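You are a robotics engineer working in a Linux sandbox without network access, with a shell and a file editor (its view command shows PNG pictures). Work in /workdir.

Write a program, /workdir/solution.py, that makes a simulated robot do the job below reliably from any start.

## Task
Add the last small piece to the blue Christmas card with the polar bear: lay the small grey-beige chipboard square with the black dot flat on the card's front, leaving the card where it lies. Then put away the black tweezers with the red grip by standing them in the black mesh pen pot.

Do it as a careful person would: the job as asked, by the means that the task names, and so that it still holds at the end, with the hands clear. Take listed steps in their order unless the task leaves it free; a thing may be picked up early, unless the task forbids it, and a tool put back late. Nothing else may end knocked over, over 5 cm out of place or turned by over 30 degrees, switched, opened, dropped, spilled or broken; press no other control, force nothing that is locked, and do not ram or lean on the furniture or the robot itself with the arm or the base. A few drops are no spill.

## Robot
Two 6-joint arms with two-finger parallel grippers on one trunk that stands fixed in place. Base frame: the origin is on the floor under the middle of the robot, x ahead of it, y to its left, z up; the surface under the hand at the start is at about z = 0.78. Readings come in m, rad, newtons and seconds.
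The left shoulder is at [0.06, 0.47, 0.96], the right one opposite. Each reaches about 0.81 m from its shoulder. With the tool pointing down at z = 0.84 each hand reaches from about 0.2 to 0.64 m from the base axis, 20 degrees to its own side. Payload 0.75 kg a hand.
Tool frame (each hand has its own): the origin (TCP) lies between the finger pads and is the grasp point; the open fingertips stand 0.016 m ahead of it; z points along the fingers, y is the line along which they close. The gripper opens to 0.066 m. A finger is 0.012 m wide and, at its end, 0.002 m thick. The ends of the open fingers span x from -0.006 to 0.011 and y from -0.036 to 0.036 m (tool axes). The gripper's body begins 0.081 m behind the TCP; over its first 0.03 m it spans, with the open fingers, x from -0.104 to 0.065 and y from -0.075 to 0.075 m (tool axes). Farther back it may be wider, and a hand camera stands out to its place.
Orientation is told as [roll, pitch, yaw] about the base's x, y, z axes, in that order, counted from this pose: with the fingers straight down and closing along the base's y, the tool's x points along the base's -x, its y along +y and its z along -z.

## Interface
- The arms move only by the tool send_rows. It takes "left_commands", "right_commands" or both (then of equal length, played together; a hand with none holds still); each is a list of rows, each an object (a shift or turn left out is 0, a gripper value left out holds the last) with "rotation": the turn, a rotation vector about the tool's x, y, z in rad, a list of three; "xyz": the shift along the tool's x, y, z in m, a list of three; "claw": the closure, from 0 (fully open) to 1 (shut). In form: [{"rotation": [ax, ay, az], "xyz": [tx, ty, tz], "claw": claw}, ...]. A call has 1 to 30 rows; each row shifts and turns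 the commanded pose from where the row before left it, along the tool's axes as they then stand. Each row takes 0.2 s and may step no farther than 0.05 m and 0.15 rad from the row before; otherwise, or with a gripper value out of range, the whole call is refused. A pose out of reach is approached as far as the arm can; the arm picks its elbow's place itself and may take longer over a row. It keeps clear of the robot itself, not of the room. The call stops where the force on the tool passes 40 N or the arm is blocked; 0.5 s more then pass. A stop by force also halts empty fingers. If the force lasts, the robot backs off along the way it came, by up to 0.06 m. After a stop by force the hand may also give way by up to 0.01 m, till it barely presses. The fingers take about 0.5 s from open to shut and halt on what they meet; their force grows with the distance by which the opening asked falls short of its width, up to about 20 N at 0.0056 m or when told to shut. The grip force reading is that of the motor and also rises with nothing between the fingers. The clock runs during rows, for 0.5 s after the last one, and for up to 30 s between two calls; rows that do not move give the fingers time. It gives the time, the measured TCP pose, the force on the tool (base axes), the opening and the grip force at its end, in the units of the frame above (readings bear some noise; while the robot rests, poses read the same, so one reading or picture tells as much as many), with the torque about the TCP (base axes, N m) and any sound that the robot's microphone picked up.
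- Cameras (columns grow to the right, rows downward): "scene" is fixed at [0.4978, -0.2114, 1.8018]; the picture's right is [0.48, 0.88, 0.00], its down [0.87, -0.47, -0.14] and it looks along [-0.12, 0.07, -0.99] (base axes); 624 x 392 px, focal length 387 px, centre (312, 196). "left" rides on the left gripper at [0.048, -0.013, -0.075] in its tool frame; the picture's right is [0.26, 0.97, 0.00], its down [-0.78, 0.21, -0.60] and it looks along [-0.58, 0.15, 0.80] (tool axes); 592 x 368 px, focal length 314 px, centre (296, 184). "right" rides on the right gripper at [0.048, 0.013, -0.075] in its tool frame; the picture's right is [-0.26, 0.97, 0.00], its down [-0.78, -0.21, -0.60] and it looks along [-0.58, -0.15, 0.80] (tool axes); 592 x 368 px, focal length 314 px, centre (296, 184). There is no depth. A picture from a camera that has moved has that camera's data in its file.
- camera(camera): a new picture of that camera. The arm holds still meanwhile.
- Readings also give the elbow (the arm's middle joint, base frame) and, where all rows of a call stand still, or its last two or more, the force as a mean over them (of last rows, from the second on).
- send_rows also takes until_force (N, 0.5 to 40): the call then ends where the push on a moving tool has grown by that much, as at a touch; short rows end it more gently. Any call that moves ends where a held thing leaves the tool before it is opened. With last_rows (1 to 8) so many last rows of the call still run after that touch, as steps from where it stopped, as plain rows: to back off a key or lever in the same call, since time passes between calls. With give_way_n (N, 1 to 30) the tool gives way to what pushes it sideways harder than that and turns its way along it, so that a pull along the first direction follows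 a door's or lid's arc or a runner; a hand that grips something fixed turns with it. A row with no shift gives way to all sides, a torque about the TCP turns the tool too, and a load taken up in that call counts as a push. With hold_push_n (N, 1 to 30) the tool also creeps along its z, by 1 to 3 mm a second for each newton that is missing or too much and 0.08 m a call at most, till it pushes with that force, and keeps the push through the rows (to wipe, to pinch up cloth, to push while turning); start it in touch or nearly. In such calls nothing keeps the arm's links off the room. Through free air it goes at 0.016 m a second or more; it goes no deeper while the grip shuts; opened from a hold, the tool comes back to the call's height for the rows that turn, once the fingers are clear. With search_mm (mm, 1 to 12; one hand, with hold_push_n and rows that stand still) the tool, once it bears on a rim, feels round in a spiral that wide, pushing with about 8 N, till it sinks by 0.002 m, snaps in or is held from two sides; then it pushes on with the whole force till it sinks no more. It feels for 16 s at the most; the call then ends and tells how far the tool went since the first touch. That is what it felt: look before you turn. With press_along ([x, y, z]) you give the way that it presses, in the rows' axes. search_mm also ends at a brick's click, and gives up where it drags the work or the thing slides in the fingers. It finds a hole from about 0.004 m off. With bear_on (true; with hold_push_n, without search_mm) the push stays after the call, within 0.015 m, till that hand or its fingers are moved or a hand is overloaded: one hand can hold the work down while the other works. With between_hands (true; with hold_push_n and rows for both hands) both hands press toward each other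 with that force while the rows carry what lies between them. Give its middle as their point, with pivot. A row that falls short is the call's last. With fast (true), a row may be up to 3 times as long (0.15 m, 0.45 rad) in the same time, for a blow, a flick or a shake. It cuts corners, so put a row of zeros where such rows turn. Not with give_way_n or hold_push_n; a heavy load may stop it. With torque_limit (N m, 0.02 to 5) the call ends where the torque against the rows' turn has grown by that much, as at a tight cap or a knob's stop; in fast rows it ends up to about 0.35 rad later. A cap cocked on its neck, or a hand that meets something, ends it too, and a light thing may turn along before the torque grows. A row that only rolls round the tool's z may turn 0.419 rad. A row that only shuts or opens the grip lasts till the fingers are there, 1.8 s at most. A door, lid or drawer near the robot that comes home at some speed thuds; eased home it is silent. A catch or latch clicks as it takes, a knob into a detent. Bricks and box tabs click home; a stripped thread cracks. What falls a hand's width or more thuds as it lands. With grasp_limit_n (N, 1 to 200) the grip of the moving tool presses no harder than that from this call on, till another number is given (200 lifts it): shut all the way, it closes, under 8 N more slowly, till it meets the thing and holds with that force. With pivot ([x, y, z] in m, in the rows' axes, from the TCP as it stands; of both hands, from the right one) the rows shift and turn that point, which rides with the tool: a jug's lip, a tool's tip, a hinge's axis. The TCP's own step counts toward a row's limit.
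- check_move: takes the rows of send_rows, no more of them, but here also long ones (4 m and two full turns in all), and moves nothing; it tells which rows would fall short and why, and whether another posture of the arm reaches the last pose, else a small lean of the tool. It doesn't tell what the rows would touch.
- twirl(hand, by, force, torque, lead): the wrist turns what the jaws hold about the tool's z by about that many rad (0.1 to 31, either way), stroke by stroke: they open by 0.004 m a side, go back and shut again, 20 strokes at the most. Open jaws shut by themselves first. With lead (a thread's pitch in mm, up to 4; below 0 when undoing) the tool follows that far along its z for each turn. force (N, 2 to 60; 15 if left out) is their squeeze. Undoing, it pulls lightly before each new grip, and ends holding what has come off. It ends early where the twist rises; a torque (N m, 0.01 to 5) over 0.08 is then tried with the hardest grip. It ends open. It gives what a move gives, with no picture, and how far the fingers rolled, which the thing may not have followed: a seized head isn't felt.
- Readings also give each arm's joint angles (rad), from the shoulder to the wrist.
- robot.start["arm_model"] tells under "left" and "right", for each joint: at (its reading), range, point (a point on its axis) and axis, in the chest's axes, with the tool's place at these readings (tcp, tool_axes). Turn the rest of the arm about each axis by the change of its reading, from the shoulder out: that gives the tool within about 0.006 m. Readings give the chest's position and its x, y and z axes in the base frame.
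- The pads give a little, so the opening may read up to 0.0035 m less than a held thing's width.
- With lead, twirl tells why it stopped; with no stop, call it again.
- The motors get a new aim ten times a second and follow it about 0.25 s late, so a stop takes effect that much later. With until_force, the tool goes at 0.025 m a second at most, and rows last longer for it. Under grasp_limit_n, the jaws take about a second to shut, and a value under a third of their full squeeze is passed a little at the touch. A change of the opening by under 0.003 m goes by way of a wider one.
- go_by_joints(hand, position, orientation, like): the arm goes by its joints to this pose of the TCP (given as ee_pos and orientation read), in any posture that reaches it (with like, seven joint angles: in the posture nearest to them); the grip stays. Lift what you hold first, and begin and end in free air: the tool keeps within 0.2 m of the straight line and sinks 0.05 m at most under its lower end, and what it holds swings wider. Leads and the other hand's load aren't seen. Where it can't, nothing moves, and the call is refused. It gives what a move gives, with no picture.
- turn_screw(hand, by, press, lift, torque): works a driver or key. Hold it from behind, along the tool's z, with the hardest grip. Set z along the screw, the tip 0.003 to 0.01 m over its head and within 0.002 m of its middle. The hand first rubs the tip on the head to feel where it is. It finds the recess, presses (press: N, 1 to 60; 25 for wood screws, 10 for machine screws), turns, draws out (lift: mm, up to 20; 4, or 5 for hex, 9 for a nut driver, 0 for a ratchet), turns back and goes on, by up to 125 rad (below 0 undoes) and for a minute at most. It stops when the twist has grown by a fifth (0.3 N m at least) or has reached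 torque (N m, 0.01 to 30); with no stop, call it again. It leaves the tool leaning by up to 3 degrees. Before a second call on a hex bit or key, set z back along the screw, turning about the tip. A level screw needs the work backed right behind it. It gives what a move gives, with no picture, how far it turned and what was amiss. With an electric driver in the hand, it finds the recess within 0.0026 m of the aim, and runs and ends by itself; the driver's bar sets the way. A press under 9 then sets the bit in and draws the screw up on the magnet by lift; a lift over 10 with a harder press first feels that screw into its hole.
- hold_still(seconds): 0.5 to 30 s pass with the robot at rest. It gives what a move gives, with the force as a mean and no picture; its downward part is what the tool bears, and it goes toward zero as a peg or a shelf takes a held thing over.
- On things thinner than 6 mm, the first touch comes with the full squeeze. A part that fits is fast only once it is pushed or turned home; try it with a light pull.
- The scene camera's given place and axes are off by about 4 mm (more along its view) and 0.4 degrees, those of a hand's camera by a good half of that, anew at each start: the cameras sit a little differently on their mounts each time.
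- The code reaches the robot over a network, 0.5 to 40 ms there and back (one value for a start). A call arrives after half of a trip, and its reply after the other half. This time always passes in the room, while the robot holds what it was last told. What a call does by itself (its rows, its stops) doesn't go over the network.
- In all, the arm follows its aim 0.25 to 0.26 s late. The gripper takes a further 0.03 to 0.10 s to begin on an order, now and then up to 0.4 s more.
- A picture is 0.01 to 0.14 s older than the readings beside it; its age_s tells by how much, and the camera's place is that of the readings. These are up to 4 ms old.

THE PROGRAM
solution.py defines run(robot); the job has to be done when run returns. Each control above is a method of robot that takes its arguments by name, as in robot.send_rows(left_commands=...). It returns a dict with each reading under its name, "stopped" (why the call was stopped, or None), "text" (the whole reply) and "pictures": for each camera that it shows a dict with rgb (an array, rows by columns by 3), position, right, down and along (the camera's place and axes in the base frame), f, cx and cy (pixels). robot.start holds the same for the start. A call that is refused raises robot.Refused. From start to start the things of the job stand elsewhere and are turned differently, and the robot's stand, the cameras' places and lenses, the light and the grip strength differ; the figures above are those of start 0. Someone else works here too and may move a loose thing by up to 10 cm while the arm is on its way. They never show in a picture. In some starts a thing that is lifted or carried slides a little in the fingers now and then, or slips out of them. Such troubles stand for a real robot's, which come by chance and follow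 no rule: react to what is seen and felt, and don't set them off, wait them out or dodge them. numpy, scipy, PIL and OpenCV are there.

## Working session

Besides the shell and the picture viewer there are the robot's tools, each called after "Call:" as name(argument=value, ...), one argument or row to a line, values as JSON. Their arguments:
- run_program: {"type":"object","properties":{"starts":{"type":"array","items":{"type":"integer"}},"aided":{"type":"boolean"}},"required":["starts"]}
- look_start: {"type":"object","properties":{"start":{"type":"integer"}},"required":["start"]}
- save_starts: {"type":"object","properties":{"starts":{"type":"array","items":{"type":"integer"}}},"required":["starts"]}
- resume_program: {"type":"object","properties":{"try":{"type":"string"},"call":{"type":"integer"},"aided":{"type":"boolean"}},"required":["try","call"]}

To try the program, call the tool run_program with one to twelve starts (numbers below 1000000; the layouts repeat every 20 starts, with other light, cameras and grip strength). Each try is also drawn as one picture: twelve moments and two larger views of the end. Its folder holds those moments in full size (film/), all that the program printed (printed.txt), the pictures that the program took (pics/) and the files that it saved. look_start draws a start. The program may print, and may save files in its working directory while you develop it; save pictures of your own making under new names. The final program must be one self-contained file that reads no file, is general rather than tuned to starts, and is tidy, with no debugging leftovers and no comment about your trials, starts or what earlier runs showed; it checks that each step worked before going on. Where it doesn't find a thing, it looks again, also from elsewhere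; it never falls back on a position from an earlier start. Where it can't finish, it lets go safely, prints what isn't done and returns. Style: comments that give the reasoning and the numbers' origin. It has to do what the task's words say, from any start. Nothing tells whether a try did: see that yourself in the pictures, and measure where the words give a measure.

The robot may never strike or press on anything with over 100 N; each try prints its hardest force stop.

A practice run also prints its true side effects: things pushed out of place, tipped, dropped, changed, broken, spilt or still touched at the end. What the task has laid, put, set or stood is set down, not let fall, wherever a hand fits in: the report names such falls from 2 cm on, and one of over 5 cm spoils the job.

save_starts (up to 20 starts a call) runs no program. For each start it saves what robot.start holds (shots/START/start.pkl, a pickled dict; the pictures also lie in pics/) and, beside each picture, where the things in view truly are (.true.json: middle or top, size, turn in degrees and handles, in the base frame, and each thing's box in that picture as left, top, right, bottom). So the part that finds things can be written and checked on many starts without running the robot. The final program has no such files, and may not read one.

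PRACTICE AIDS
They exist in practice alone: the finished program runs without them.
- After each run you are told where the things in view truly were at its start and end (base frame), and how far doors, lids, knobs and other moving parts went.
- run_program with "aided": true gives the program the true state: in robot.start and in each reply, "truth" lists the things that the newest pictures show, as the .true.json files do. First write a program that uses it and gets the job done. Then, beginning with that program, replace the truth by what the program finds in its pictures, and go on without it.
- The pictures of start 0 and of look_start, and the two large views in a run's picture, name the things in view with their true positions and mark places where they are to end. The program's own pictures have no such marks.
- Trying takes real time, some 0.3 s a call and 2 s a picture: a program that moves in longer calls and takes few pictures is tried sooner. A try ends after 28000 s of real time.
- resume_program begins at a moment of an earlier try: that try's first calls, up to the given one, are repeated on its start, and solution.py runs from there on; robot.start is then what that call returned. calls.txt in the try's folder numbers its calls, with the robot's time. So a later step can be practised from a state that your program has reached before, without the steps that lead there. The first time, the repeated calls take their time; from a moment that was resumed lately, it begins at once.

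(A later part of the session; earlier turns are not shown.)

Call:
run_program(
  starts=[194,195,196,197,198,199,200,201,202,203,204,205],
  aided=true,
)

```text
start 194: the program ran to its end; ended at 282 s after 168 calls; force stops 0; side effects: none; picture: runs/064_start194/film.png
truly, at the start (base frame, m): chipboard square middle [0.381, 0.2, 0.781], turned 156.0 degrees; tweezers middle [0.688, -0.189, 0.791], turned -99.0 degrees; pen pot middle [0.363, -0.388, 0.829], turned -135.0 degrees; ribbon bow middle [0.369, 0.043, 0.786], turned to -0.0 degrees (shut -4.0, open 60.0); ribbon bow middle [0.356, 0.071, 0.783], turned to -4.5 degrees (shut -9.0, open 60.0); card front middle [0.371, 0.012, 0.782], turned to -0.0 degrees (shut 0.0, open 172.0); wax pick middle [0.587, 0.013, 0.79], turned 99.0 degrees; feathery paper snowflake middle [0.637, -0.182, 0.786], turned -72.0 degrees; pick cap middle [0.641, -0.229, 0.791], turned 69.0 degrees; pointed paper snowflake middle [0.608, -0.33, 0.786], turned -82.0 degrees
truly, at the end (base frame, m): chipboard square middle [0.386, 0.004, 0.785], turned 94.0 degrees; tweezers middle [0.337, -0.392, 0.84], turned -160.0 degrees; pen pot middle [0.362, -0.388, 0.829], turned -135.0 degrees; tweezer grip middle [0.34, -0.395, 0.848], turned to -0.0 degrees (shut 0.0, open 4.0); card offcut middle [0.525, 0.594, 0.784], turned -95.0 degrees; card offcut middle [0.525, 0.618, 0.784], turned -91.0 degrees; scrap tray middle [0.525, 0.63, 0.792], turned -90.0 degrees; card offcut middle [0.525, 0.642, 0.784], turned -87.0 degrees; card offcut middle [0.525, 0.666, 0.784], turned -83.0 degrees
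truly, parts that move: ribbon bow turns from -4 (shut) to 60 (open) degrees: -0 at the start, -4 to -0 on the way, -4 at the end; ribbon bow turns from -9 (shut) to 60 (open) degrees: -4.5 at the start, -4.5 to -4.5 on the way, -4.5 at the end; card front turns from 0 (shut) to 172 (open) degrees: -0 at the start, -0 to -0 on the way, -0 at the end; tweezer grip turns from 0 (shut) to 4 (open) degrees: -0 at the start, -0 to 0.2 on the way, -0 at the end; sequin box lid turns from 0 (shut) to 150 (open) degrees: -0 at the start, -0 to -0 on the way, -0 at the end; ribbon bow turns from -4 (shut) to 60 (open) degrees: -4 at the start, -4 to -4 on the way, -4 at the end; ribbon bow turns from -9 (shut) to 60 (open) degrees: -3.9 at the start, -4.2 to -3.9 on the way, -4.2 at the end; ribbon bow turns from -4 (shut) to 60 (open) degrees: -3.9 at the start, -4 to -0.2 on the way, -4 at the end
Setback: stopped in row 5 (left hand): the held thing left the tool; the commanded pose is now the measured one
Setback: stopped in row 5 (left hand): the held thing left the tool; the commanded pose is now the measured one
Setback: stopped in row 14 (right hand): the held thing left the tool; the commanded pose is now the measured one

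start 195: the program ran to its end; ended at 162 s after 93 calls; force stops 0; side effects: none; picture: runs/064_start195/film.png
truly, at the start (base frame, m): chipboard square middle [0.376, 0.131, 0.781], turned -87.0 degrees; tweezers middle [0.688, -0.189, 0.791], turned -99.0 degrees; pen pot middle [0.325, -0.316, 0.829], turned -51.0 degrees; ribbon bow middle [0.356, -0.03, 0.786], turned to -0.0 degrees (shut -4.0, open 60.0); ribbon bow middle [0.336, -0.053, 0.783], turned to -4.5 degrees (shut -9.0, open 60.0); card front middle [0.384, -0.017, 0.782], turned to -0.0 degrees (shut 0.0, open 172.0); pointed paper snowflake middle [0.608, -0.33, 0.786], turned -82.0 degrees; pick cap middle [0.641, -0.229, 0.791], turned 69.0 degrees; feathery paper snowflake middle [0.637, -0.182, 0.786], turned -72.0 degrees; pointed paper snowflake middle [0.661, -0.228, 0.786], turned -70.0 degrees; tweezer grip middle [0.686, -0.196, 0.796], turned to -0.0 degrees (shut 0.0, open 4.0); wax pick middle [0.587, 0.013, 0.79], turned 99.0 degrees; glue bottle middle [0.73, -0.219, 0.811], turned 0.0 degrees; nozzle cap middle [0.728, -0.146, 0.811], turned -10.0 degrees; gift tag middle [0.639, -0.505, 0.78], turned -94.0 degrees
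truly, at the end (base frame, m): chipboard square middle [0.383, 0.009, 0.785], turned -63.0 degrees; tweezers middle [0.318, -0.312, 0.831], turned -141.0 degrees; pen pot middle [0.325, -0.316, 0.829], turned -51.0 degrees; tweezer grip middle [0.319, -0.317, 0.838], turned to -0.0 degrees (shut 0.0, open 4.0)
truly, parts that move: ribbon bow turns from -4 (shut) to 60 (open) degrees: -0 at the start, -0 to 0.1 on the way, 0.1 at the end; ribbon bow turns from -9 (shut) to 60 (open) degrees: -4.5 at the start, -4.6 to -4.5 on the way, -4.5 at the end; card front turns from 0 (shut) to 172 (open) degrees: -0 at the start, -0 to -0 on the way, -0 at the end; tweezer grip turns from 0 (shut) to 4 (open) degrees: -0 at the start, -0 to -0 on the way, -0 at the end; sequin box lid turns from 0 (shut) to 150 (open) degrees: -0 at the start, -0 to -0 on the way, -0 at the end; ribbon bow turns from -9 (shut) to 60 (open) degrees: -4.3 at the start, -4.5 to -4.2 on the way, -4.5 at the end
Setback: stopped in row 9 (left hand): the held thing left the tool; the commanded pose is now the measured one

start 196: the program ran to its end; ended at 133 s after 75 calls; force stops 0; side effects: none; picture: runs/064_start196/film.png
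truly, at the start (base frame, m): chipboard square middle [0.395, 0.216, 0.781], turned 119.0 degrees; tweezers middle [0.688, -0.139, 0.791], turned -99.0 degrees; pen pot middle [0.413, -0.351, 0.829], turned 176.0 degrees; card front middle [0.403, 0.032, 0.782], turned to -0.0 degrees (shut 0.0, open 172.0); ribbon bow middle [0.428, 0.013, 0.786], turned to -0.0 degrees (shut -4.0, open 60.0); ribbon bow middle [0.457, 0.005, 0.783], turned to -4.5 degrees (shut -9.0, open 60.0); wax pick middle [0.587, 0.063, 0.79], turned 99.0 degrees; pointed paper snowflake middle [0.608, -0.28, 0.786], turned -82.0 degrees; pick cap middle [0.641, -0.18, 0.791], turned 69.0 degrees; feathery paper snowflake middle [0.637, -0.132, 0.786], turned -72.0 degrees; pointed paper snowflake middle [0.661, -0.178, 0.786], turned -70.0 degrees
truly, at the end (base frame, m): chipboard square middle [0.384, 0.028, 0.785], turned 143.0 degrees; christmas card middle [0.404, 0.034, 0.78], turned 144.0 degrees; tweezers middle [0.404, -0.351, 0.831], turned -111.0 degrees; pen pot middle [0.413, -0.351, 0.829], turned 176.0 degrees; tweezer grip middle [0.407, -0.354, 0.838], turned to -0.0 degrees (shut 0.0, open 4.0)
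truly, parts that move: card front turns from 0 (shut) to 172 (open) degrees: -0 at the start, -0 to -0 on the way, -0 at the end; ribbon bow turns from -4 (shut) to 60 (open) degrees: -0 at the start, -0 to 0.1 on the way, 0.1 at the end; ribbon bow turns from -9 (shut) to 60 (open) degrees: -4.5 at the start, -4.5 to -4.1 on the way, -4.2 at the end; tweezer grip turns from 0 (shut) to 4 (open) degrees: -0 at the start, -0 to -0 on the way, -0 at the end; sequin box lid turns from 0 (shut) to 150 (open) degrees: -0 at the start, -0 to -0 on the way, -0 at the end; ribbon bow turns from -4 (shut) to 60 (open) degrees: 0.1 at the start, -2.5 to 0.1 on the way, -2.5 at the end; ribbon bow turns from -9 (shut) to 60 (open) degrees: -4.5 at the start, -4.5 to -4.5 on the way, -4.5 at the end

start 197: the program ran to its end; ended at 156 s after 87 calls; force stops 0; side effects: none; picture: runs/064_start197/film.png
truly, at the start (base frame, m): chipboard square middle [0.384, 0.159, 0.781], turned 25.0 degrees; tweezers middle [0.688, -0.189, 0.791], turned -99.0 degrees; pen pot middle [0.371, -0.299, 0.829], turned -89.0 degrees; card front middle [0.381, -0.073, 0.782], turned to -0.0 degrees (shut 0.0, open 172.0); ribbon bow middle [0.41, -0.061, 0.786], turned to -0.0 degrees (shut -4.0, open 60.0); pointed paper snowflake middle [0.608, -0.33, 0.786], turned -82.0 degrees; ribbon bow middle [0.431, -0.039, 0.783], turned to -4.5 degrees (shut -9.0, open 60.0); pick cap middle [0.641, -0.23, 0.791], turned 69.0 degrees; pointed paper snowflake middle [0.661, -0.228, 0.786], turned -70.0 degrees; gift tag middle [0.639, -0.505, 0.78], turned -94.0 degrees; tweezer grip middle [0.686, -0.196, 0.796], turned to -0.0 degrees (shut 0.0, open 4.0); wax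 pick middle [0.587, 0.013, 0.79], turned 99.0 degrees; glue bottle middle [0.73, -0.219, 0.811], turned 0.0 degrees; gift tag middle [0.687, -0.505, 0.78], turned -89.0 degrees; nozzle cap middle [0.728, -0.147, 0.811], turned -10.0 degrees
truly, at the end (base frame, m): chipboard square middle [0.375, -0.084, 0.785], turned -65.0 degrees; tweezers middle [0.351, -0.298, 0.838], turned 177.0 degrees; pen pot middle [0.371, -0.298, 0.829], turned -89.0 degrees; tweezer grip middle [0.352, -0.301, 0.847], turned to -0.0 degrees (shut 0.0, open 4.0); card offcut middle [0.525, 0.594, 0.784], turned -95.0 degrees; card offcut middle [0.525, 0.618, 0.784], turned -91.0 degrees; scrap tray middle [0.525, 0.63, 0.792], turned -90.0 degrees; card offcut middle [0.525, 0.642, 0.784], turned -87.0 degrees
truly, parts that move: card front turns from 0 (shut) to 172 (open) degrees: -0 at the start, -0 to -0 on the way, -0 at the end; ribbon bow turns from -4 (shut) to 60 (open) degrees: -0 at the start, -3.5 to -0 on the way, -3.5 at the end; ribbon bow turns from -9 (shut) to 60 (open) degrees: -4.5 at the start, -4.5 to -4.4 on the way, -4.5 at the end; tweezer grip turns from 0 (shut) to 4 (open) degrees: -0 at the start, -0 to -0 on the way, -0 at the end; sequin box lid turns from 0 (shut) to 150 (open) degrees: -0 at the start, -0 to -0 on the way, -0 at the end; ribbon bow turns from -4 (shut) to 60 (open) degrees: -2.8 at the start, -3.9 to -2.8 on the way, -3.9 at the end

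start 198: the program ran to its end; ended at 131 s after 72 calls; force stops 0; side effects: none; picture: runs/064_start198/film.png
truly, at the start (base frame, m): chipboard square middle [0.408, 0.212, 0.781], turned -2.0 degrees; tweezers middle [0.688, -0.189, 0.791], turned -99.0 degrees; pen pot middle [0.365, -0.4, 0.829], turned -131.0 degrees; ribbon bow middle [0.34, 0.003, 0.783], turned to -4.5 degrees (shut -9.0, open 60.0); ribbon bow middle [0.37, 0.005, 0.786], turned to -0.0 degrees (shut -4.0, open 60.0); card front middle [0.399, -0.006, 0.782], turned to -0.0 degrees (shut 0.0, open 172.0); pointed paper snowflake middle [0.608, -0.33, 0.786], turned -82.0 degrees; pick cap middle [0.641, -0.229, 0.791], turned 69.0 degrees; feathery paper snowflake middle [0.637, -0.182, 0.786], turned -72.0 degrees; pointed paper snowflake middle [0.661, -0.228, 0.786], turned -70.0 degrees; wax pick middle [0.587, 0.013, 0.79], turned 99.0 degrees; tweezer grip middle [0.686, -0.196, 0.796], turned to -0.0 degrees (shut 0.0, open 4.0); glue bottle middle [0.73, -0.219, 0.811], turned 0.0 degrees
truly, at the end (base frame, m): chipboard square middle [0.421, -0.001, 0.785], turned -18.0 degrees; tweezers middle [0.344, -0.406, 0.839], turned -154.0 degrees; pen pot middle [0.365, -0.4, 0.829], turned -131.0 degrees; tweezer grip middle [0.346, -0.406, 0.848], turned to -0.0 degrees (shut 0.0, open 4.0); card offcut middle [0.525, 0.594, 0.784], turned -95.0 degrees; card offcut middle [0.525, 0.618, 0.784], turned -91.0 degrees; scrap tray middle [0.525, 0.63, 0.792], turned -90.0 degrees; card offcut middle [0.525, 0.642, 0.784], turned -87.0 degrees; card offcut middle [0.525, 0.666, 0.784], turned -83.0 degrees
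truly, parts that move: ribbon bow turns from -9 (shut) to 60 (open) degrees: -4.5 at the start, -4.5 to -4.3 on the way, -4.5 at the end; ribbon bow turns from -4 (shut) to 60 (open) degrees: -0 at the start, -0 to 0.1 on the way, 0.1 at the end; card front turns from 0 (shut) to 172 (open) degrees: -0 at the start, -0 to -0 on the way, -0 at the end; tweezer grip turns from 0 (shut) to 4 (open) degrees: -0 at the start, -0 to -0 on the way, -0 at the end; sequin box lid turns from 0 (shut) to 150 (open) degrees: -0 at the start, -0 to -0 on the way, -0 at the end

start 199: the program ran to its end; ended at 306 s after 163 calls; force stops 0; side effects: none; picture: runs/064_start199/film.png
truly, at the start (base frame, m): chipboard square middle [0.377, 0.17, 0.781], turned 31.0 degrees; tweezers middle [0.688, -0.189, 0.791], turned -99.0 degrees; pen pot middle [0.425, -0.243, 0.829], turned 155.0 degrees; card front middle [0.395, -0.04, 0.782], turned to -0.0 degrees (shut 0.0, open 172.0); ribbon bow middle [0.424, -0.053, 0.786], turned to -0.0 degrees (shut -4.0, open 60.0); ribbon bow middle [0.454, -0.054, 0.783], turned to -4.5 degrees (shut -9.0, open 60.0); wax pick middle [0.587, 0.013, 0.79], turned 99.0 degrees
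truly, at the end (base frame, m): chipboard square middle [0.378, -0.05, 0.785], turned 54.0 degrees; christmas card middle [0.396, -0.038, 0.78], turned 157.0 degrees; tweezers middle [0.366, -0.256, 0.843], turned -6.0 degrees; pen pot middle [0.389, -0.269, 0.829], turned 148.0 degrees; tweezer grip middle [0.369, -0.252, 0.836], turned to -0.0 degrees (shut 0.0, open 4.0)
truly, parts that move: card front turns from 0 (shut) to 172 (open) degrees: -0 at the start, -0 to -0 on the way, -0 at the end; ribbon bow turns from -4 (shut) to 60 (open) degrees: -0 at the start, -0 to 0.1 on the way, 0.1 at the end; ribbon bow turns from -9 (shut) to 60 (open) degrees: -4.5 at the start, -4.5 to -4.4 on the way, -4.5 at the end; tweezer grip turns from 0 (shut) to 4 (open) degrees: -0 at the start, -0 to -0 on the way, -0 at the end; sequin box lid turns from 0 (shut) to 150 (open) degrees: -0 at the start, -0 to -0 on the way, -0 at the end; ribbon bow turns from -9 (shut) to 60 (open) degrees: -4.5 at the start, -4.5 to -4.5 on the way, -4.5 at the end
Setback: stopped in row 24 (right hand): the held thing left the tool; the commanded pose is now the measured one
Setback: the tweezers had to be pulled nearer first
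Setback: the tweezers had to be pulled nearer first

start 200: the program ran to its end; ended at 143 s after 74 calls; force stops 0; side effects: none; picture: runs/064_start200/film.png
truly, at the start (base frame, m): chipboard square middle [0.379, -0.01, 0.781], turned 29.0 degrees; tweezers middle [0.688, -0.189, 0.791], turned -99.0 degrees; pen pot middle [0.4, -0.276, 0.829], turned -44.0 degrees; ribbon bow middle [0.379, -0.196, 0.783], turned to -4.5 degrees (shut -9.0, open 60.0); card offcut middle [0.525, 0.594, 0.784], turned -95.0 degrees; ribbon bow middle [0.371, -0.167, 0.786], turned to -0.0 degrees (shut -4.0, open 60.0); card offcut middle [0.525, 0.618, 0.784], turned -91.0 degrees; pointed paper snowflake middle [0.608, -0.33, 0.786], turned -82.0 degrees; scrap tray middle [0.525, 0.63, 0.792], turned -90.0 degrees; card offcut middle [0.525, 0.642, 0.784], turned -87.0 degrees; card front middle [0.374, -0.136, 0.782], turned to -0.0 degrees (shut 0.0, open 172.0); feathery paper snowflake middle [0.637, -0.182, 0.786], turned -72.0 degrees; gift tag middle [0.639, -0.505, 0.78], turned -94.0 degrees; tweezer grip middle [0.686, -0.196, 0.796], turned to -0.0 degrees (shut 0.0, open 4.0); glue bottle middle [0.73, -0.219, 0.811], turned 0.0 degrees; gift tag middle [0.687, -0.505, 0.78], turned -89.0 degrees
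truly, at the end (base frame, m): chipboard square middle [0.363, -0.125, 0.785], turned 88.0 degrees; tweezers middle [0.391, -0.271, 0.831], turned -152.0 degrees; pen pot middle [0.398, -0.276, 0.829], turned -43.0 degrees; tweezer grip middle [0.392, -0.274, 0.839], turned to -0.0 degrees (shut 0.0, open 4.0); card offcut middle [0.525, 0.594, 0.784], turned -95.0 degrees; card offcut middle [0.525, 0.618, 0.784], turned -91.0 degrees; scrap tray middle [0.525, 0.63, 0.792], turned -90.0 degrees; card offcut middle [0.525, 0.642, 0.784], turned -87.0 degrees
truly, parts that move: ribbon bow turns from -9 (shut) to 60 (open) degrees: -4.5 at the start, -4.5 to -4.1 on the way, -4.5 at the end; ribbon bow turns from -4 (shut) to 60 (open) degrees: -0 at the start, -3.7 to -0 on the way, -3.6 at the end; card front turns from 0 (shut) to 172 (open) degrees: -0 at the start, -0 to -0 on the way, -0 at the end; tweezer grip turns from 0 (shut) to 4 (open) degrees: -0 at the start, -0 to -0 on the way, -0 at the end; sequin box lid turns from 0 (shut) to 150 (open) degrees: -0 at the start, -0 to -0 on the way, -0 at the end; ribbon bow turns from -9 (shut) to 60 (open) degrees: -4.5 at the start, -4.5 to -4.5 on the way, -4.5 at the end
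Setback: the hand does not see the tweezers at the same place as before

start 201: the program ran to its end; ended at 398 s after 179 calls; force stops 0; side effects: glue bottle was pushed out of place; picture: runs/064_start201/film.png
truly, at the start (base frame, m): chipboard square middle [0.404, 0.144, 0.781], turned -39.0 degrees; tweezers middle [0.688, -0.189, 0.791], turned -99.0 degrees; pen pot middle [0.355, -0.306, 0.829], turned 70.0 degrees; card front middle [0.394, 0.001, 0.782], turned to -0.0 degrees (shut 0.0, open 172.0); ribbon bow middle [0.41, -0.025, 0.786], turned to -0.0 degrees (shut -4.0, open 60.0); ribbon bow middle [0.436, -0.042, 0.783], turned to -4.5 degrees (shut -9.0, open 60.0); wax pick middle [0.587, 0.013, 0.79], turned 99.0 degrees
truly, at the end (base frame, m): chipboard square middle [0.376, 0.0, 0.785], turned -54.0 degrees; christmas card middle [0.395, 0.002, 0.78], turned 125.0 degrees; tweezers middle [0.705, -0.168, 0.79], turned -102.0 degrees; pen pot middle [0.355, -0.306, 0.829], turned 70.0 degrees; card offcut middle [0.525, 0.594, 0.784], turned -95.0 degrees; card offcut middle [0.525, 0.618, 0.784], turned -91.0 degrees; scrap tray middle [0.525, 0.63, 0.792], turned -90.0 degrees; card offcut middle [0.525, 0.642, 0.784], turned -87.0 degrees
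truly, parts that move: card front turns from 0 (shut) to 172 (open) degrees: -0 at the start, -0 to -0 on the way, -0 at the end; ribbon bow turns from -4 (shut) to 60 (open) degrees: -0 at the start, -0 to -0 on the way, 0 at the end; ribbon bow turns from -9 (shut) to 60 (open) degrees: -4.5 at the start, -4.5 to -4.4 on the way, -4.4 at the end; tweezer grip turns from 0 (shut) to 4 (open) degrees: -0 at the start, -0 to -0 on the way, -0 at the end; sequin box lid turns from 0 (shut) to 150 (open) degrees: -0 at the start, -0 to -0 on the way, -0 at the end; ribbon bow turns from -4 (shut) to 60 (open) degrees: 0.1 at the start, 0.1 to 5.7 on the way, 1 at the end; ribbon bow turns from -9 (shut) to 60 (open) degrees: -4.1 at the start, -4.5 to -4.1 on the way, -4.5 at the end; ribbon bow turns from -9 (shut) to 60 (open) degrees: -4.5 at the start, -4.5 to -4.5 on the way, -4.5 at the end
Setback: the hand does not see the tweezers at the same place as before
Setback: the right hand cannot reach [ 0.708 -0.115  0.822]
Setback: the tweezers had to be pulled nearer first
Setback: the right hand cannot reach [ 0.704 -0.166  0.803]
Setback: the right hand cannot reach [ 0.704 -0.166  0.82 ]
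Setback: the right hand cannot reach [ 0.705 -0.166  0.803]
Setback: the right hand cannot reach [ 0.704 -0.165  0.803]
Setback: the right hand cannot reach [ 0.705 -0.165  0.803]
Not done: the tweezers are not seen in the pot.

start 202: the program ran to its end; ended at 140 s after 78 calls; force stops 0; side effects: none; picture: runs/064_start202/film.png
truly, at the start (base frame, m): chipboard square middle [0.391, 0.155, 0.781], turned 160.0 degrees; tweezers middle [0.688, -0.189, 0.791], turned -99.0 degrees; pen pot middle [0.365, -0.376, 0.829], turned -160.0 degrees; ribbon bow middle [0.341, -0.025, 0.783], turned to -4.5 degrees (shut -9.0, open 60.0); ribbon bow middle [0.366, -0.008, 0.786], turned to -0.0 degrees (shut -4.0, open 60.0); card front middle [0.396, -0.002, 0.782], turned to -0.0 degrees (shut 0.0, open 172.0); wax pick middle [0.587, 0.013, 0.79], turned 99.0 degrees
truly, at the end (base frame, m): chipboard square middle [0.407, 0.015, 0.785], turned 104.0 degrees; tweezers middle [0.34, -0.384, 0.842], turned -146.0 degrees; pen pot middle [0.365, -0.376, 0.829], turned -159.0 degrees; tweezer grip middle [0.341, -0.389, 0.849], turned to -0.0 degrees (shut 0.0, open 4.0); card offcut middle [0.525, 0.594, 0.784], turned -95.0 degrees; scrap tray middle [0.525, 0.63, 0.792], turned -90.0 degrees
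truly, parts that move: ribbon bow turns from -9 (shut) to 60 (open) degrees: -4.5 at the start, -4.5 to -4.2 on the way, -4.5 at the end; ribbon bow turns from -4 (shut) to 60 (open) degrees: -0 at the start, -3 to -0 on the way, -0.1 at the end; card front turns from 0 (shut) to 172 (open) degrees: -0 at the start, -0 to -0 on the way, -0 at the end; tweezer grip turns from 0 (shut) to 4 (open) degrees: -0 at the start, -0 to 0.7 on the way, -0 at the end

start 203: the program ran to its end; ended at 119 s after 65 calls; force stops 0; side effects: none; picture: runs/064_start203/film.png
truly, at the start (base frame, m): chipboard square middle [0.383, 0.049, 0.781], turned -1.0 degrees; tweezers middle [0.688, -0.189, 0.791], turned -99.0 degrees; pen pot middle [0.321, -0.287, 0.829], turned -111.0 degrees; card front middle [0.388, -0.069, 0.782], turned to -0.0 degrees (shut 0.0, open 172.0); ribbon bow middle [0.419, -0.066, 0.786], turned to -0.0 degrees (shut -4.0, open 60.0); ribbon bow middle [0.446, -0.051, 0.783], turned to -4.5 degrees (shut -9.0, open 60.0); pointed paper snowflake middle [0.608, -0.33, 0.786], turned -82.0 degrees; pick cap middle [0.641, -0.229, 0.791], turned 69.0 degrees; feathery paper snowflake middle [0.637, -0.182, 0.786], turned -72.0 degrees; wax pick middle [0.587, 0.013, 0.79], turned 99.0 degrees; pointed paper snowflake middle [0.661, -0.228, 0.786], turned -70.0 degrees; tweezer grip middle [0.686, -0.196, 0.796], turned to -0.0 degrees (shut 0.0, open 4.0)
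truly, at the end (base frame, m): chipboard square middle [0.379, -0.08, 0.785], turned 21.0 degrees; christmas card middle [0.388, -0.067, 0.78], turned -172.0 degrees; tweezers middle [0.31, -0.284, 0.831], turned -125.0 degrees; pen pot middle [0.321, -0.287, 0.829], turned -111.0 degrees; tweezer grip middle [0.313, -0.288, 0.838], turned to -0.0 degrees (shut 0.0, open 4.0); card offcut middle [0.525, 0.594, 0.784], turned -95.0 degrees; card offcut middle [0.525, 0.618, 0.784], turned -91.0 degrees; scrap tray middle [0.525, 0.63, 0.792], turned -90.0 degrees; card offcut middle [0.525, 0.642, 0.784], turned -87.0 degrees; card offcut middle [0.525, 0.666, 0.784], turned -83.0 degrees
truly, parts that move: card front turns from 0 (shut) to 172 (open) degrees: -0 at the start, -0 to -0 on the way, -0 at the end; ribbon bow turns from -4 (shut) to 60 (open) degrees: -0 at the start, -1.4 to -0 on the way, -0 at the end; ribbon bow turns from -9 (shut) to 60 (open) degrees: -4.5 at the start, -4.5 to -4.3 on the way, -4.3 at the end; tweezer grip turns from 0 (shut) to 4 (open) degrees: -0 at the start, -0 to -0 on the way, -0 at the end; sequin box lid turns from 0 (shut) to 150 (open) degrees: -0 at the start, -0 to -0 on the way, -0 at the end; ribbon bow turns from -9 (shut) to 60 (open) degrees: -4.4 at the start, -4.5 to -4.4 on the way, -4.5 at the end; ribbon bow turns from -9 (shut) to 60 (open) degrees: -4.5 at the start, -4.5 to -4.5 on the way, -4.5 at the end

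start 204: the program ran to its end; ended at 212 s after 105 calls; force stops 0; side effects: none; picture: runs/064_start204/film.png
truly, at the start (base frame, m): chipboard square middle [0.397, 0.176, 0.781], turned -56.0 degrees; tweezers middle [0.688, -0.189, 0.791], turned -99.0 degrees; pen pot middle [0.422, -0.325, 0.829], turned -126.0 degrees; card front middle [0.393, 0.021, 0.782], turned to -0.0 degrees (shut 0.0, open 172.0); pointed paper snowflake middle [0.608, -0.33, 0.786], turned -82.0 degrees; ribbon bow middle [0.406, -0.007, 0.786], turned to -0.0 degrees (shut -4.0, open 60.0); ribbon bow middle [0.428, -0.028, 0.783], turned to -4.5 degrees (shut -9.0, open 60.0); pick cap middle [0.641, -0.23, 0.791], turned 69.0 degrees; feathery paper snowflake middle [0.637, -0.182, 0.786], turned -72.0 degrees; pointed paper snowflake middle [0.661, -0.228, 0.786], turned -70.0 degrees; tweezer grip middle [0.686, -0.196, 0.796], turned to -0.0 degrees (shut 0.0, open 4.0); gift tag middle [0.639, -0.505, 0.78], turned -94.0 degrees; glue bottle middle [0.73, -0.219, 0.811], turned 0.0 degrees; wax pick middle [0.587, 0.013, 0.79], turned 99.0 degrees; nozzle cap middle [0.728, -0.147, 0.811], turned -10.0 degrees; gift tag middle [0.687, -0.505, 0.78], turned -89.0 degrees
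truly, at the end (base frame, m): chipboard square middle [0.377, 0.025, 0.785], turned -64.0 degrees; christmas card middle [0.394, 0.022, 0.78], turned 117.0 degrees; tweezers middle [0.417, -0.321, 0.831], turned -166.0 degrees; pen pot middle [0.422, -0.328, 0.829], turned -126.0 degrees; tweezer grip middle [0.416, -0.326, 0.838], turned to -0.0 degrees (shut 0.0, open 4.0); card offcut middle [0.525, 0.594, 0.784], turned -95.0 degrees; card offcut middle [0.525, 0.618, 0.784], turned -91.0 degrees; scrap tray middle [0.525, 0.63, 0.792], turned -90.0 degrees; card offcut middle [0.525, 0.642, 0.784], turned -87.0 degrees
truly, parts that move: card front turns from 0 (shut) to 172 (open) degrees: -0 at the start, -0 to -0 on the way, -0 at the end; ribbon bow turns from -4 (shut) to 60 (open) degrees: -0 at the start, -3.1 to -0 on the way, -3.1 at the end; ribbon bow turns from -9 (shut) to 60 (open) degrees: -4.5 at the start, -4.5 to -4.2 on the way, -4.5 at the end; tweezer grip turns from 0 (shut) to 4 (open) degrees: -0 at the start, -0 to -0 on the way, -0 at the end; sequin box lid turns from 0 (shut) to 150 (open) degrees: -0 at the start, -0 to -0 on the way, -0 at the end; ribbon bow turns from -4 (shut) to 60 (open) degrees: -2.7 at the start, -3.6 to -2.7 on the way, -3.6 at the end; ribbon bow turns from -9 (shut) to 60 (open) degrees: -4.5 at the start, -4.5 to -4.5 on the way, -4.5 at the end
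Setback: the hand does not see the tweezers at the same place as before
Setback: the tweezers had to be pulled nearer first

start 205: the program ran to its end; ended at 384 s after 200 calls; force stops 0; side effects: pick/cap was pushed out of place; picture: runs/064_start205/film.png
truly, at the start (base frame, m): chipboard square middle [0.388, 0.221, 0.781], turned 165.0 degrees; tweezers middle [0.688, -0.189, 0.791], turned -99.0 degrees; pen pot middle [0.441, -0.239, 0.829], turned -70.0 degrees; ribbon bow middle [0.372, -0.069, 0.786], turned to -0.0 degrees (shut -4.0, open 60.0); ribbon bow middle [0.347, -0.086, 0.783], turned to -4.5 degrees (shut -9.0, open 60.0); card front middle [0.402, -0.063, 0.782], turned to -0.0 degrees (shut 0.0, open 172.0); wax pick middle [0.587, 0.013, 0.79], turned 99.0 degrees
truly, at the end (base frame, m): chipboard square middle [0.406, -0.033, 0.785], turned -161.0 degrees; tweezers middle [0.429, -0.223, 0.839], turned 149.0 degrees; pen pot middle [0.441, -0.239, 0.829], turned -70.0 degrees; tweezer grip middle [0.422, -0.225, 0.845], turned to -0.0 degrees (shut 0.0, open 4.0)
truly, parts that move: ribbon bow turns from -4 (shut) to 60 (open) degrees: -0 at the start, -0 to 0.1 on the way, 0.1 at the end; ribbon bow turns from -9 (shut) to 60 (open) degrees: -4.5 at the start, -4.5 to -3.7 on the way, -4.5 at the end; card front turns from 0 (shut) to 172 (open) degrees: -0 at the start, -0 to -0 on the way, -0 at the end; tweezer grip turns from 0 (shut) to 4 (open) degrees: -0 at the start, -0 to 3.6 on the way, -0 at the end; sequin box lid turns from 0 (shut) to 150 (open) degrees: -0 at the start, -0 to -0 on the way, -0 at the end; ribbon bow turns from -4 (shut) to 60 (open) degrees: 0.1 at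 the start, 0.1 to 0.1 on the way, 0.1 at the end
Setback: the hand does not see the tweezers at the same place as before
Setback: the tweezers had to be pulled nearer first
Setback: stopped in row 11 (right hand): the held thing left the tool; the commanded pose is now the measured one
Setback: stopped in row 13 (right hand): the held thing left the tool; the commanded pose is now the measured one
Setback: stopped in row 10 (right hand): the held thing left the tool; the commanded pose is now the measured one
```

```bash
cd /workdir && cat dev/tr.sh; sh dev/tr.sh 064_start201 | cut -c1-200 | head -90
```

```text
grep -v "find_pot\|shows_in\|find_square\|find_card\|0.2499\|0.93  \]\|look\| grip " /workdir/runs/$1/trace.txt | sed -e 's/deg \[[^]]*\]//' -e 's/F \[[^]]*\]//' | cut -c1-150
chipboar[0.404, 0.144, 0.781] y-39.0 t0 tweezers[0.688, -0.189, 0.791] y-99.0 t2 pen pot[0.355, -0.306, 0.829] y70.0 t0 card fro[0.394, 0.001, 0.782] 
#1(1) t5.4 l move to [0.25 0.52 1.1 ] err [-1.   2.2  0.8]   w66.0/0.1  
#2(1) t9.9 r move to [ 0.2498 -0.52    1.1   ] err [ 0.6 -1.4 -2. ]   w66.0/0.1  
#5(1) t19.1 l move to [0.3658 0.1679 0.891 ] err [-0.7 -0.8 -0.7]   w66.0/0.1  
#7(1) t20.7 l move to [0.3998 0.149  0.8519] err [-0.8 -1.   0.7]   w66.0/0.0  
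#8(0) t20.7 l level twist [-1.5  1.1  1.8] rise -0.1 w66.0/0.0  
#9(1) t22.8 l set_opening  w50.0/0.0  
#10(1) t24.5 l move to [0.4055 0.1412 0.8107] err [-0.8 -0.3  0.2]   w50.0/0.0  
#14(3) t28.8 l touch_down to [0.4052 0.1412 0.7977] err [ 0.3  0.2 -1.1]   w49.6/0.1  
#16(1) t30.6 l set_opening  w35.4/9.4  
#17(1) t31.5 l set_opening  w35.4/9.9  
#18(1) t33.0 l move to [0.4053 0.1405 0.8208] err [-0.2 -1.1  0.8]   w35.4/9.3  chipboar[0.403, 0.143, 0.805] y-39.0 t0
#19(1) t36.0 l move to [ 0.3758 -0.0035  0.8207] err [-0.7  1.4  0.4]   w35.4/9.1  chipboar[0.374, 0.001, 0.805] y-53.0 t1
#21(1) t37.5 l move to [ 0.3738 -0.0005  0.8097] err [-0.2  1.9 -2.3]   w35.4/9.9  chipboar[0.373, 0.005, 0.791] y-54.0 t1
#24(3) t41.2 l touch_down to [ 0.3738 -0.0005  0.8027] err [ 2.  -2.5 -1.2]   w35.4/10.1  chipboar[0.375, 0.001, 0.785] y-54.0 t0
#25(1) t42.3 l move to [ 0.3758 -0.003   0.8025] err [ 0.5 -0.5  2.4]   w35.4/9.4  chipboar[0.376, 0.0, 0.788] y-54.0 t1
#26(1) t43.4 l set_opening  w44.5/0.1  chipboar[0.376, 0.0, 0.785] y-54.0 t0
#27(1) t44.8 l move to [ 0.3762 -0.0034  0.8203] err [0.6 0.  0.6]   w44.5/0.0  
#28(1) t45.9 l set_opening  w66.0/0.1  
#29(1) t47.6 l move to [0.3463 0.0374 0.896 ] err [-1.4 -0.  -0.2]   w66.0/0.1  
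#32(1) t53.3 l move to [0.25 0.52 1.1 ] err [1.9 0.7 0.3]   w66.0/0.0  
    find_tweezers [ 682.2 -195.5  786. ] y76.0
#35(1) t63.4 r move to [ 0.6255 -0.3034  0.8764] err [0.1 0.7 0.2]   w66.0/0.2  
    find_tweezers [ 679.3 -214.3  786. ] y80.0
#37(1) t64.8 r move to [ 0.6445 -0.2794  0.8458] err [-1.   0.2 -1.3]   w66.0/0.1  
    find_tweezers [ 677.2 -214.3  786. ] y80.0
#38(0) t64.8 r level twist [1.4 1.5 1.8] rise 0.7 w66.0/0.1  
    find_tweezers [ 675.6 -209.   786. ] y80.0
#39(1) t67.2 r set_opening  w25.8/0.1  
#43(4) t77.1 r move to [ 0.6721 -0.2129  0.8203] err [0.9 0.8 3.8]   w25.8/0.1  tweezers[0.706, -0.127, 0.79] y-95.0 t0
    find_tweezers [ 697.6 -140.9  786. ] y82.0
Setback: the hand does not see the tweezers at the same place as before
#46(1) t85.1 r move to [ 0.2498 -0.52    1.1   ] err [ 0.5 -2.   2.6]   w25.8/0.1  
#47(1) t86.2 r set_opening  w66.0/0.0  
    find_tweezers [ 700.2 -134.   786. ] y82.0
#50(1) t96.7 r move to [ 0.6289 -0.235   0.8758] err [-2.  -1.5 -3.1]   w66.0/0.1  
    find_tweezers [ 700.2 -144.7  786. ] y84.0
#52(1) t98.4 r move to [ 0.6562 -0.2054  0.8461] err [-0.5 -0.9  0.3]   w66.0/0.0  
    find_tweezers [ 701.3 -139.1  786. ] y84.0
#53(0) t98.4 r level twist [4.  4.4 0.2] rise 2.5 w66.0/0.0  
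    find_tweezers [ 703.2 -126.3  786. ] y80.0
#54(1) t100.9 r set_opening  w30.9/0.1  
#59(5) t115.0 r move to [ 0.6968 -0.1283  0.8224] err [-2.4  0.  -7.4]   w30.9/0.1  
    find_tweezers [ 714.6 -112.9  786. ] y80.0
#60(0) t115.0 r move to [ 0.7082 -0.1149  0.8224] err [-13.8 -13.4  -7.4]   w30.9/0.1 ! 
Setback: the right hand cannot reach [ 0.708 -0.115  0.822]
#62(1) t124.3 r move to [ 0.2498 -0.52    1.1   ] err [-0.7 -0.5  4.4]   w30.9/0.0  
#63(1) t125.4 r set_opening  w66.0/0.1  
    find_tweezers [ 700.1 -134.1  786. ] y80.0
#66(1) t135.6 r move to [ 0.6253 -0.2327  0.8758] err [ 1.1 -0.2  0.9]   w66.0/0.0  
    find_tweezers [ 701.9 -142.4  786. ] y84.0
#68(1) t137.2 r move to [ 0.6557 -0.2015  0.8461] err [-0.6  1.7  0.3]   w66.0/0.0  
    find_tweezers [ 702.5 -136.9  786. ] y84.0
#69(0) t137.2 r level twist [ 3.8  4.3 -0.1] rise 2.5 w66.0/0.0  
    find_tweezers [ 704.1 -126.1  786. ] y80.0
#70(1) t139.8 r set_opening  w22.4/0.1  
#71(1) t145.1 r move to [ 0.6919 -0.1707  0.8207] err [-1.3 -0.1 -0.6]   w22.4/0.1  
#73(2) t150.2 r touch_down to [ 0.6919 -0.1707  0.8077] err [0.6 1.  2.2]   w22.4/0.0  
#74(1) t151.7 r set_opening  w8.2/17.5  tweezers[0.711, -0.128, 0.791] y-104.0 t4
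#75(1) t152.6 r set_opening  w8.2/18.1  tweezers[0.711, -0.128, 0.791] y-103.0 t4
#77(2) t159.7 r move to [ 0.6847 -0.2121  0.8147] err [-0.4  1.3  1.3]   w8.2/17.4  tweezers[0.703, -0.167, 0.801] y-102.0 t6
#79(2) t163.5 r touch_down to [ 0.6847 -0.2121  0.8077] err [ 0.3 -0.4 -0.6]   w8.2/17.7  tweezers[0.704, -0.169, 0.792] y-102.0 t6
#80(1) t165.6 r move to [ 0.685  -0.2125  0.8081] err [0.8 0.2 1.5]   w8.2/17.5  tweezers[0.705, -0.169, 0.795] y-102.0 t6
#81(1) t166.7 r set_opening  w17.0/0.1  tweezers[0.705, -0.168, 0.79] y-102.0 t0
#82(1) t169.3 r move to [ 0.686  -0.2123  0.825 ] err [-0.1 -0.2 -3.3]   w17.0/0.1  
Setback: the tweezers had to be pulled nearer first
#84(1) t177.5 r move to [ 0.2498 -0.52    1.1   ] err [-2.4 -2.1  1.1]   w17.0/0.0  
#85(1) t178.9 r set_opening  w65.6/0.0  
    find_tweezers [ 698.8 -174.9  786. ] y74.0
#88(1) t188.6 r move to [ 0.6329 -0.2784  0.8763] err [2.  0.4 0. ]   w65.6/0.0  
    find_tweezers [ 697.8 -190.2  786. ] y76.0
#90(1) t190.3 r move to [ 0.6573 -0.2524  0.8461] err [-0.5 -0.4  1.6]   w65.6/0.0  
    find_tweezers [ 696.1 -187.7  786. ] y76.0
#91(0) t190.3 r level twist [3.6 4.6 0.5] rise 2.7 w65.6/0.0  
    find_tweezers [ 696.4 -176.   786. ] y76.0
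#92(1) t194.1 r set_opening  w27.5/0.0  
#96(4) t205.3 r move to [ 0.6924 -0.1794  0.8204] err [-1.4  0.4 -3.3]   w27.5/0.0  
    find_tweezers [ 706.7 -163.6  786. ] y74.0
#101(4) t216.0 r move to [ 0.7027 -0.1669  0.8204] err [-1.2 -0.2 -2.4]   w27.5/0.1  
    find_tweezers [ 708.5 -162.6  786. ] y74.0
#103(1) t218.2 r move to [ 0.7045 -0.166   0.8204] err [-1.3 -1.2  0.7]   w27.5/0.1  
    find_tweezers [ 708.  -162.9  786. ] y74.0
#104(0) t218.2 r touch_down to [ 0.7041 -0.1662  0.8074] err [-0.9 -1.  13.7]   w27.5/0.1 ! 
Setback: the right hand cannot reach [ 0.704 -0.166  0.803]
#106(1) t227.5 r move to [ 0.2498 -0.52    1.1   ] err [ 0.7 -3.4  7. ]   w27.5/0.1  
#107(1) t228.6 r set_opening  w66.0/0.0  
    find_tweezers [ 698.9 -174.8  786. ] y74.0
#110(1) t237.9 r move to [ 0.633  -0.2783  0.8763] err [-0.6 -0.7 -0.8]   w66.0/0.1  
    find_tweezers [ 697.2 -190.   786. ] y76.0
#112(1) t239.6 r move to [ 0.6567 -0.2522  0.8461] err [ 1.4  0.8 -0.6]   w66.0/0.0  
```

View /workdir/runs/064_start201/film.png

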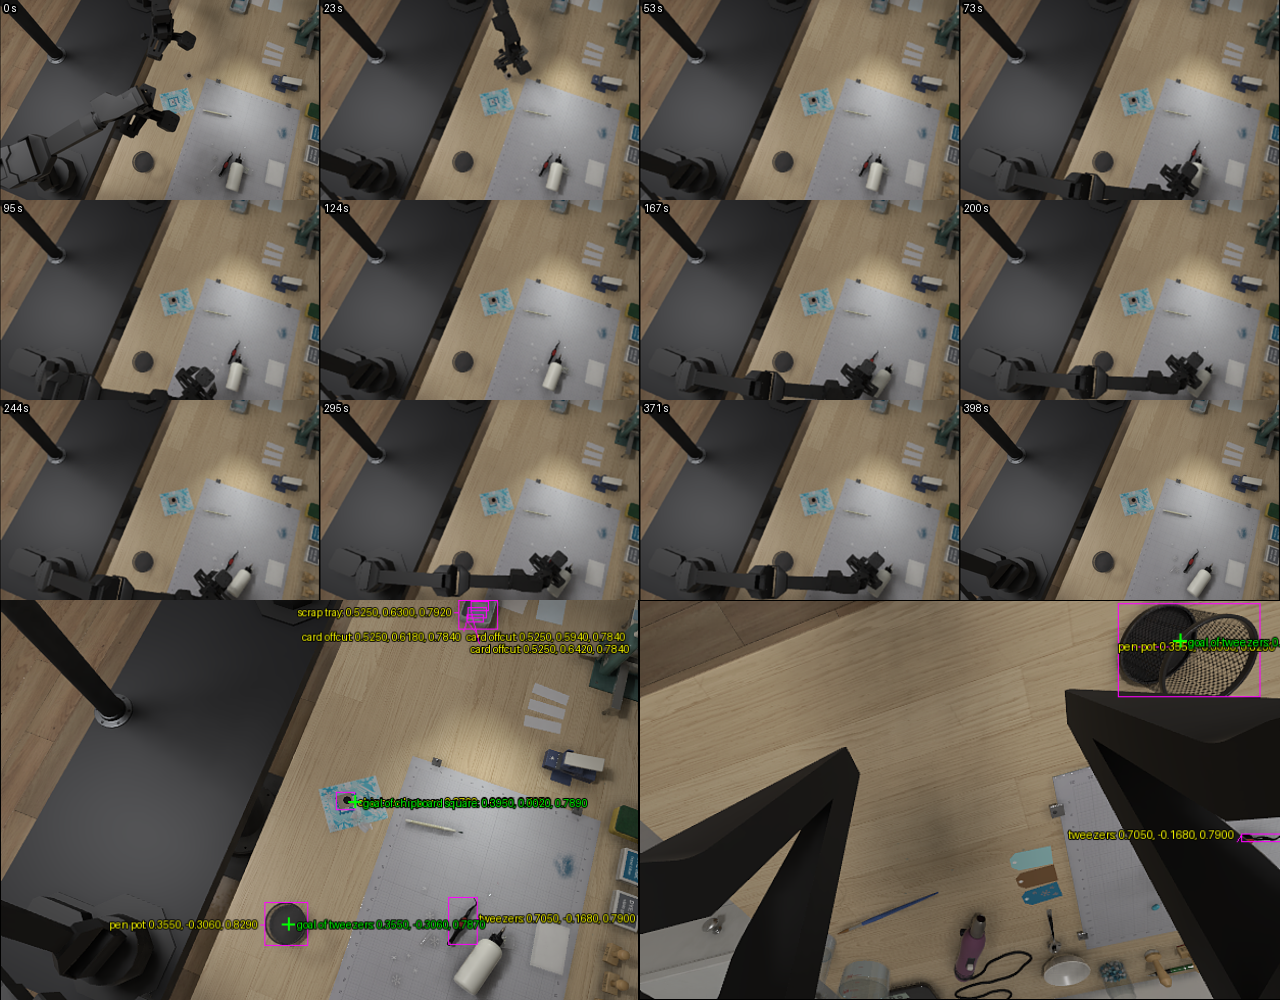

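```bash
cd /workdir && cat dev/teleports.py; python3 dev/teleports.py 2>&1 | grep -i tweez | cut -c1-160 | tail -40
```

```text
import glob,pickle,numpy as np,re
seen={}
for d in sorted(glob.glob('/workdir/runs/*/trace.txt')):
    name=d.split('/')[-2];s=int(name.split('start')[1]);run=int(name[:3])
    if run not in (29,30,31,38,46) and not (run<29 and run>10) and run<48: continue
    last={};mv=[];ok=False
    for l in open(d):
        w=re.search(r' w([\d.]+)/([\d.]+)',l)
        for m in re.finditer(r'(chipboar|tweezers|pen pot|card fro)\[([^\]]*)\] y(\S+) t(\S+)',l):
            ok=True
            p=np.array(m.group(2).split(','),float);k=m.group(1)
            if k in last and np.linalg.norm((p-last[k])[:2])>0.02 and abs(p[2]-last[k][2])<0.007 and w and float(w.group(2))<1: mv.append((k,last[k][:2],p[:2],m.group(3),round(float(np.hypot(*(last[k][:2]-[0.06,-0.47]))),3),round(float(np.hypot(*(p[:2]-[0.06,-0.47]))),3)))
            last[k]=p
    if ok and (s not in seen or mv): seen[s]=(name,mv)
print(len(seen))
for s,(n,mv) in seen.items():
    for m in mv: print(n,*m)
014_start46 tweezers [ 0.688 -0.189] [ 0.687 -0.12 ] -97.0 0.688 0.718
018_start84 tweezers [ 0.356 -0.31 ] [ 0.312 -0.275] -117.0 0.336 0.319
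046_start170 tweezers [ 0.688 -0.139] [ 0.706 -0.049] -94.0 0.71 0.771
048_start171 tweezers [ 0.362 -0.233] [ 0.381 -0.246] -91.0 0.384 0.391
048_start174 tweezers [ 0.688 -0.189] [ 0.697 -0.104] -94.0 0.688 0.735
064_start200 tweezers [ 0.688 -0.189] [ 0.687 -0.112] -96.0 0.688 0.722
064_start201 tweezers [ 0.688 -0.189] [ 0.706 -0.127] -95.0 0.688 0.731
064_start204 tweezers [ 0.688 -0.189] [ 0.687 -0.094] -96.0 0.688 0.731
064_start205 tweezers [ 0.688 -0.189] [ 0.702 -0.093] -97.0 0.688 0.745
```

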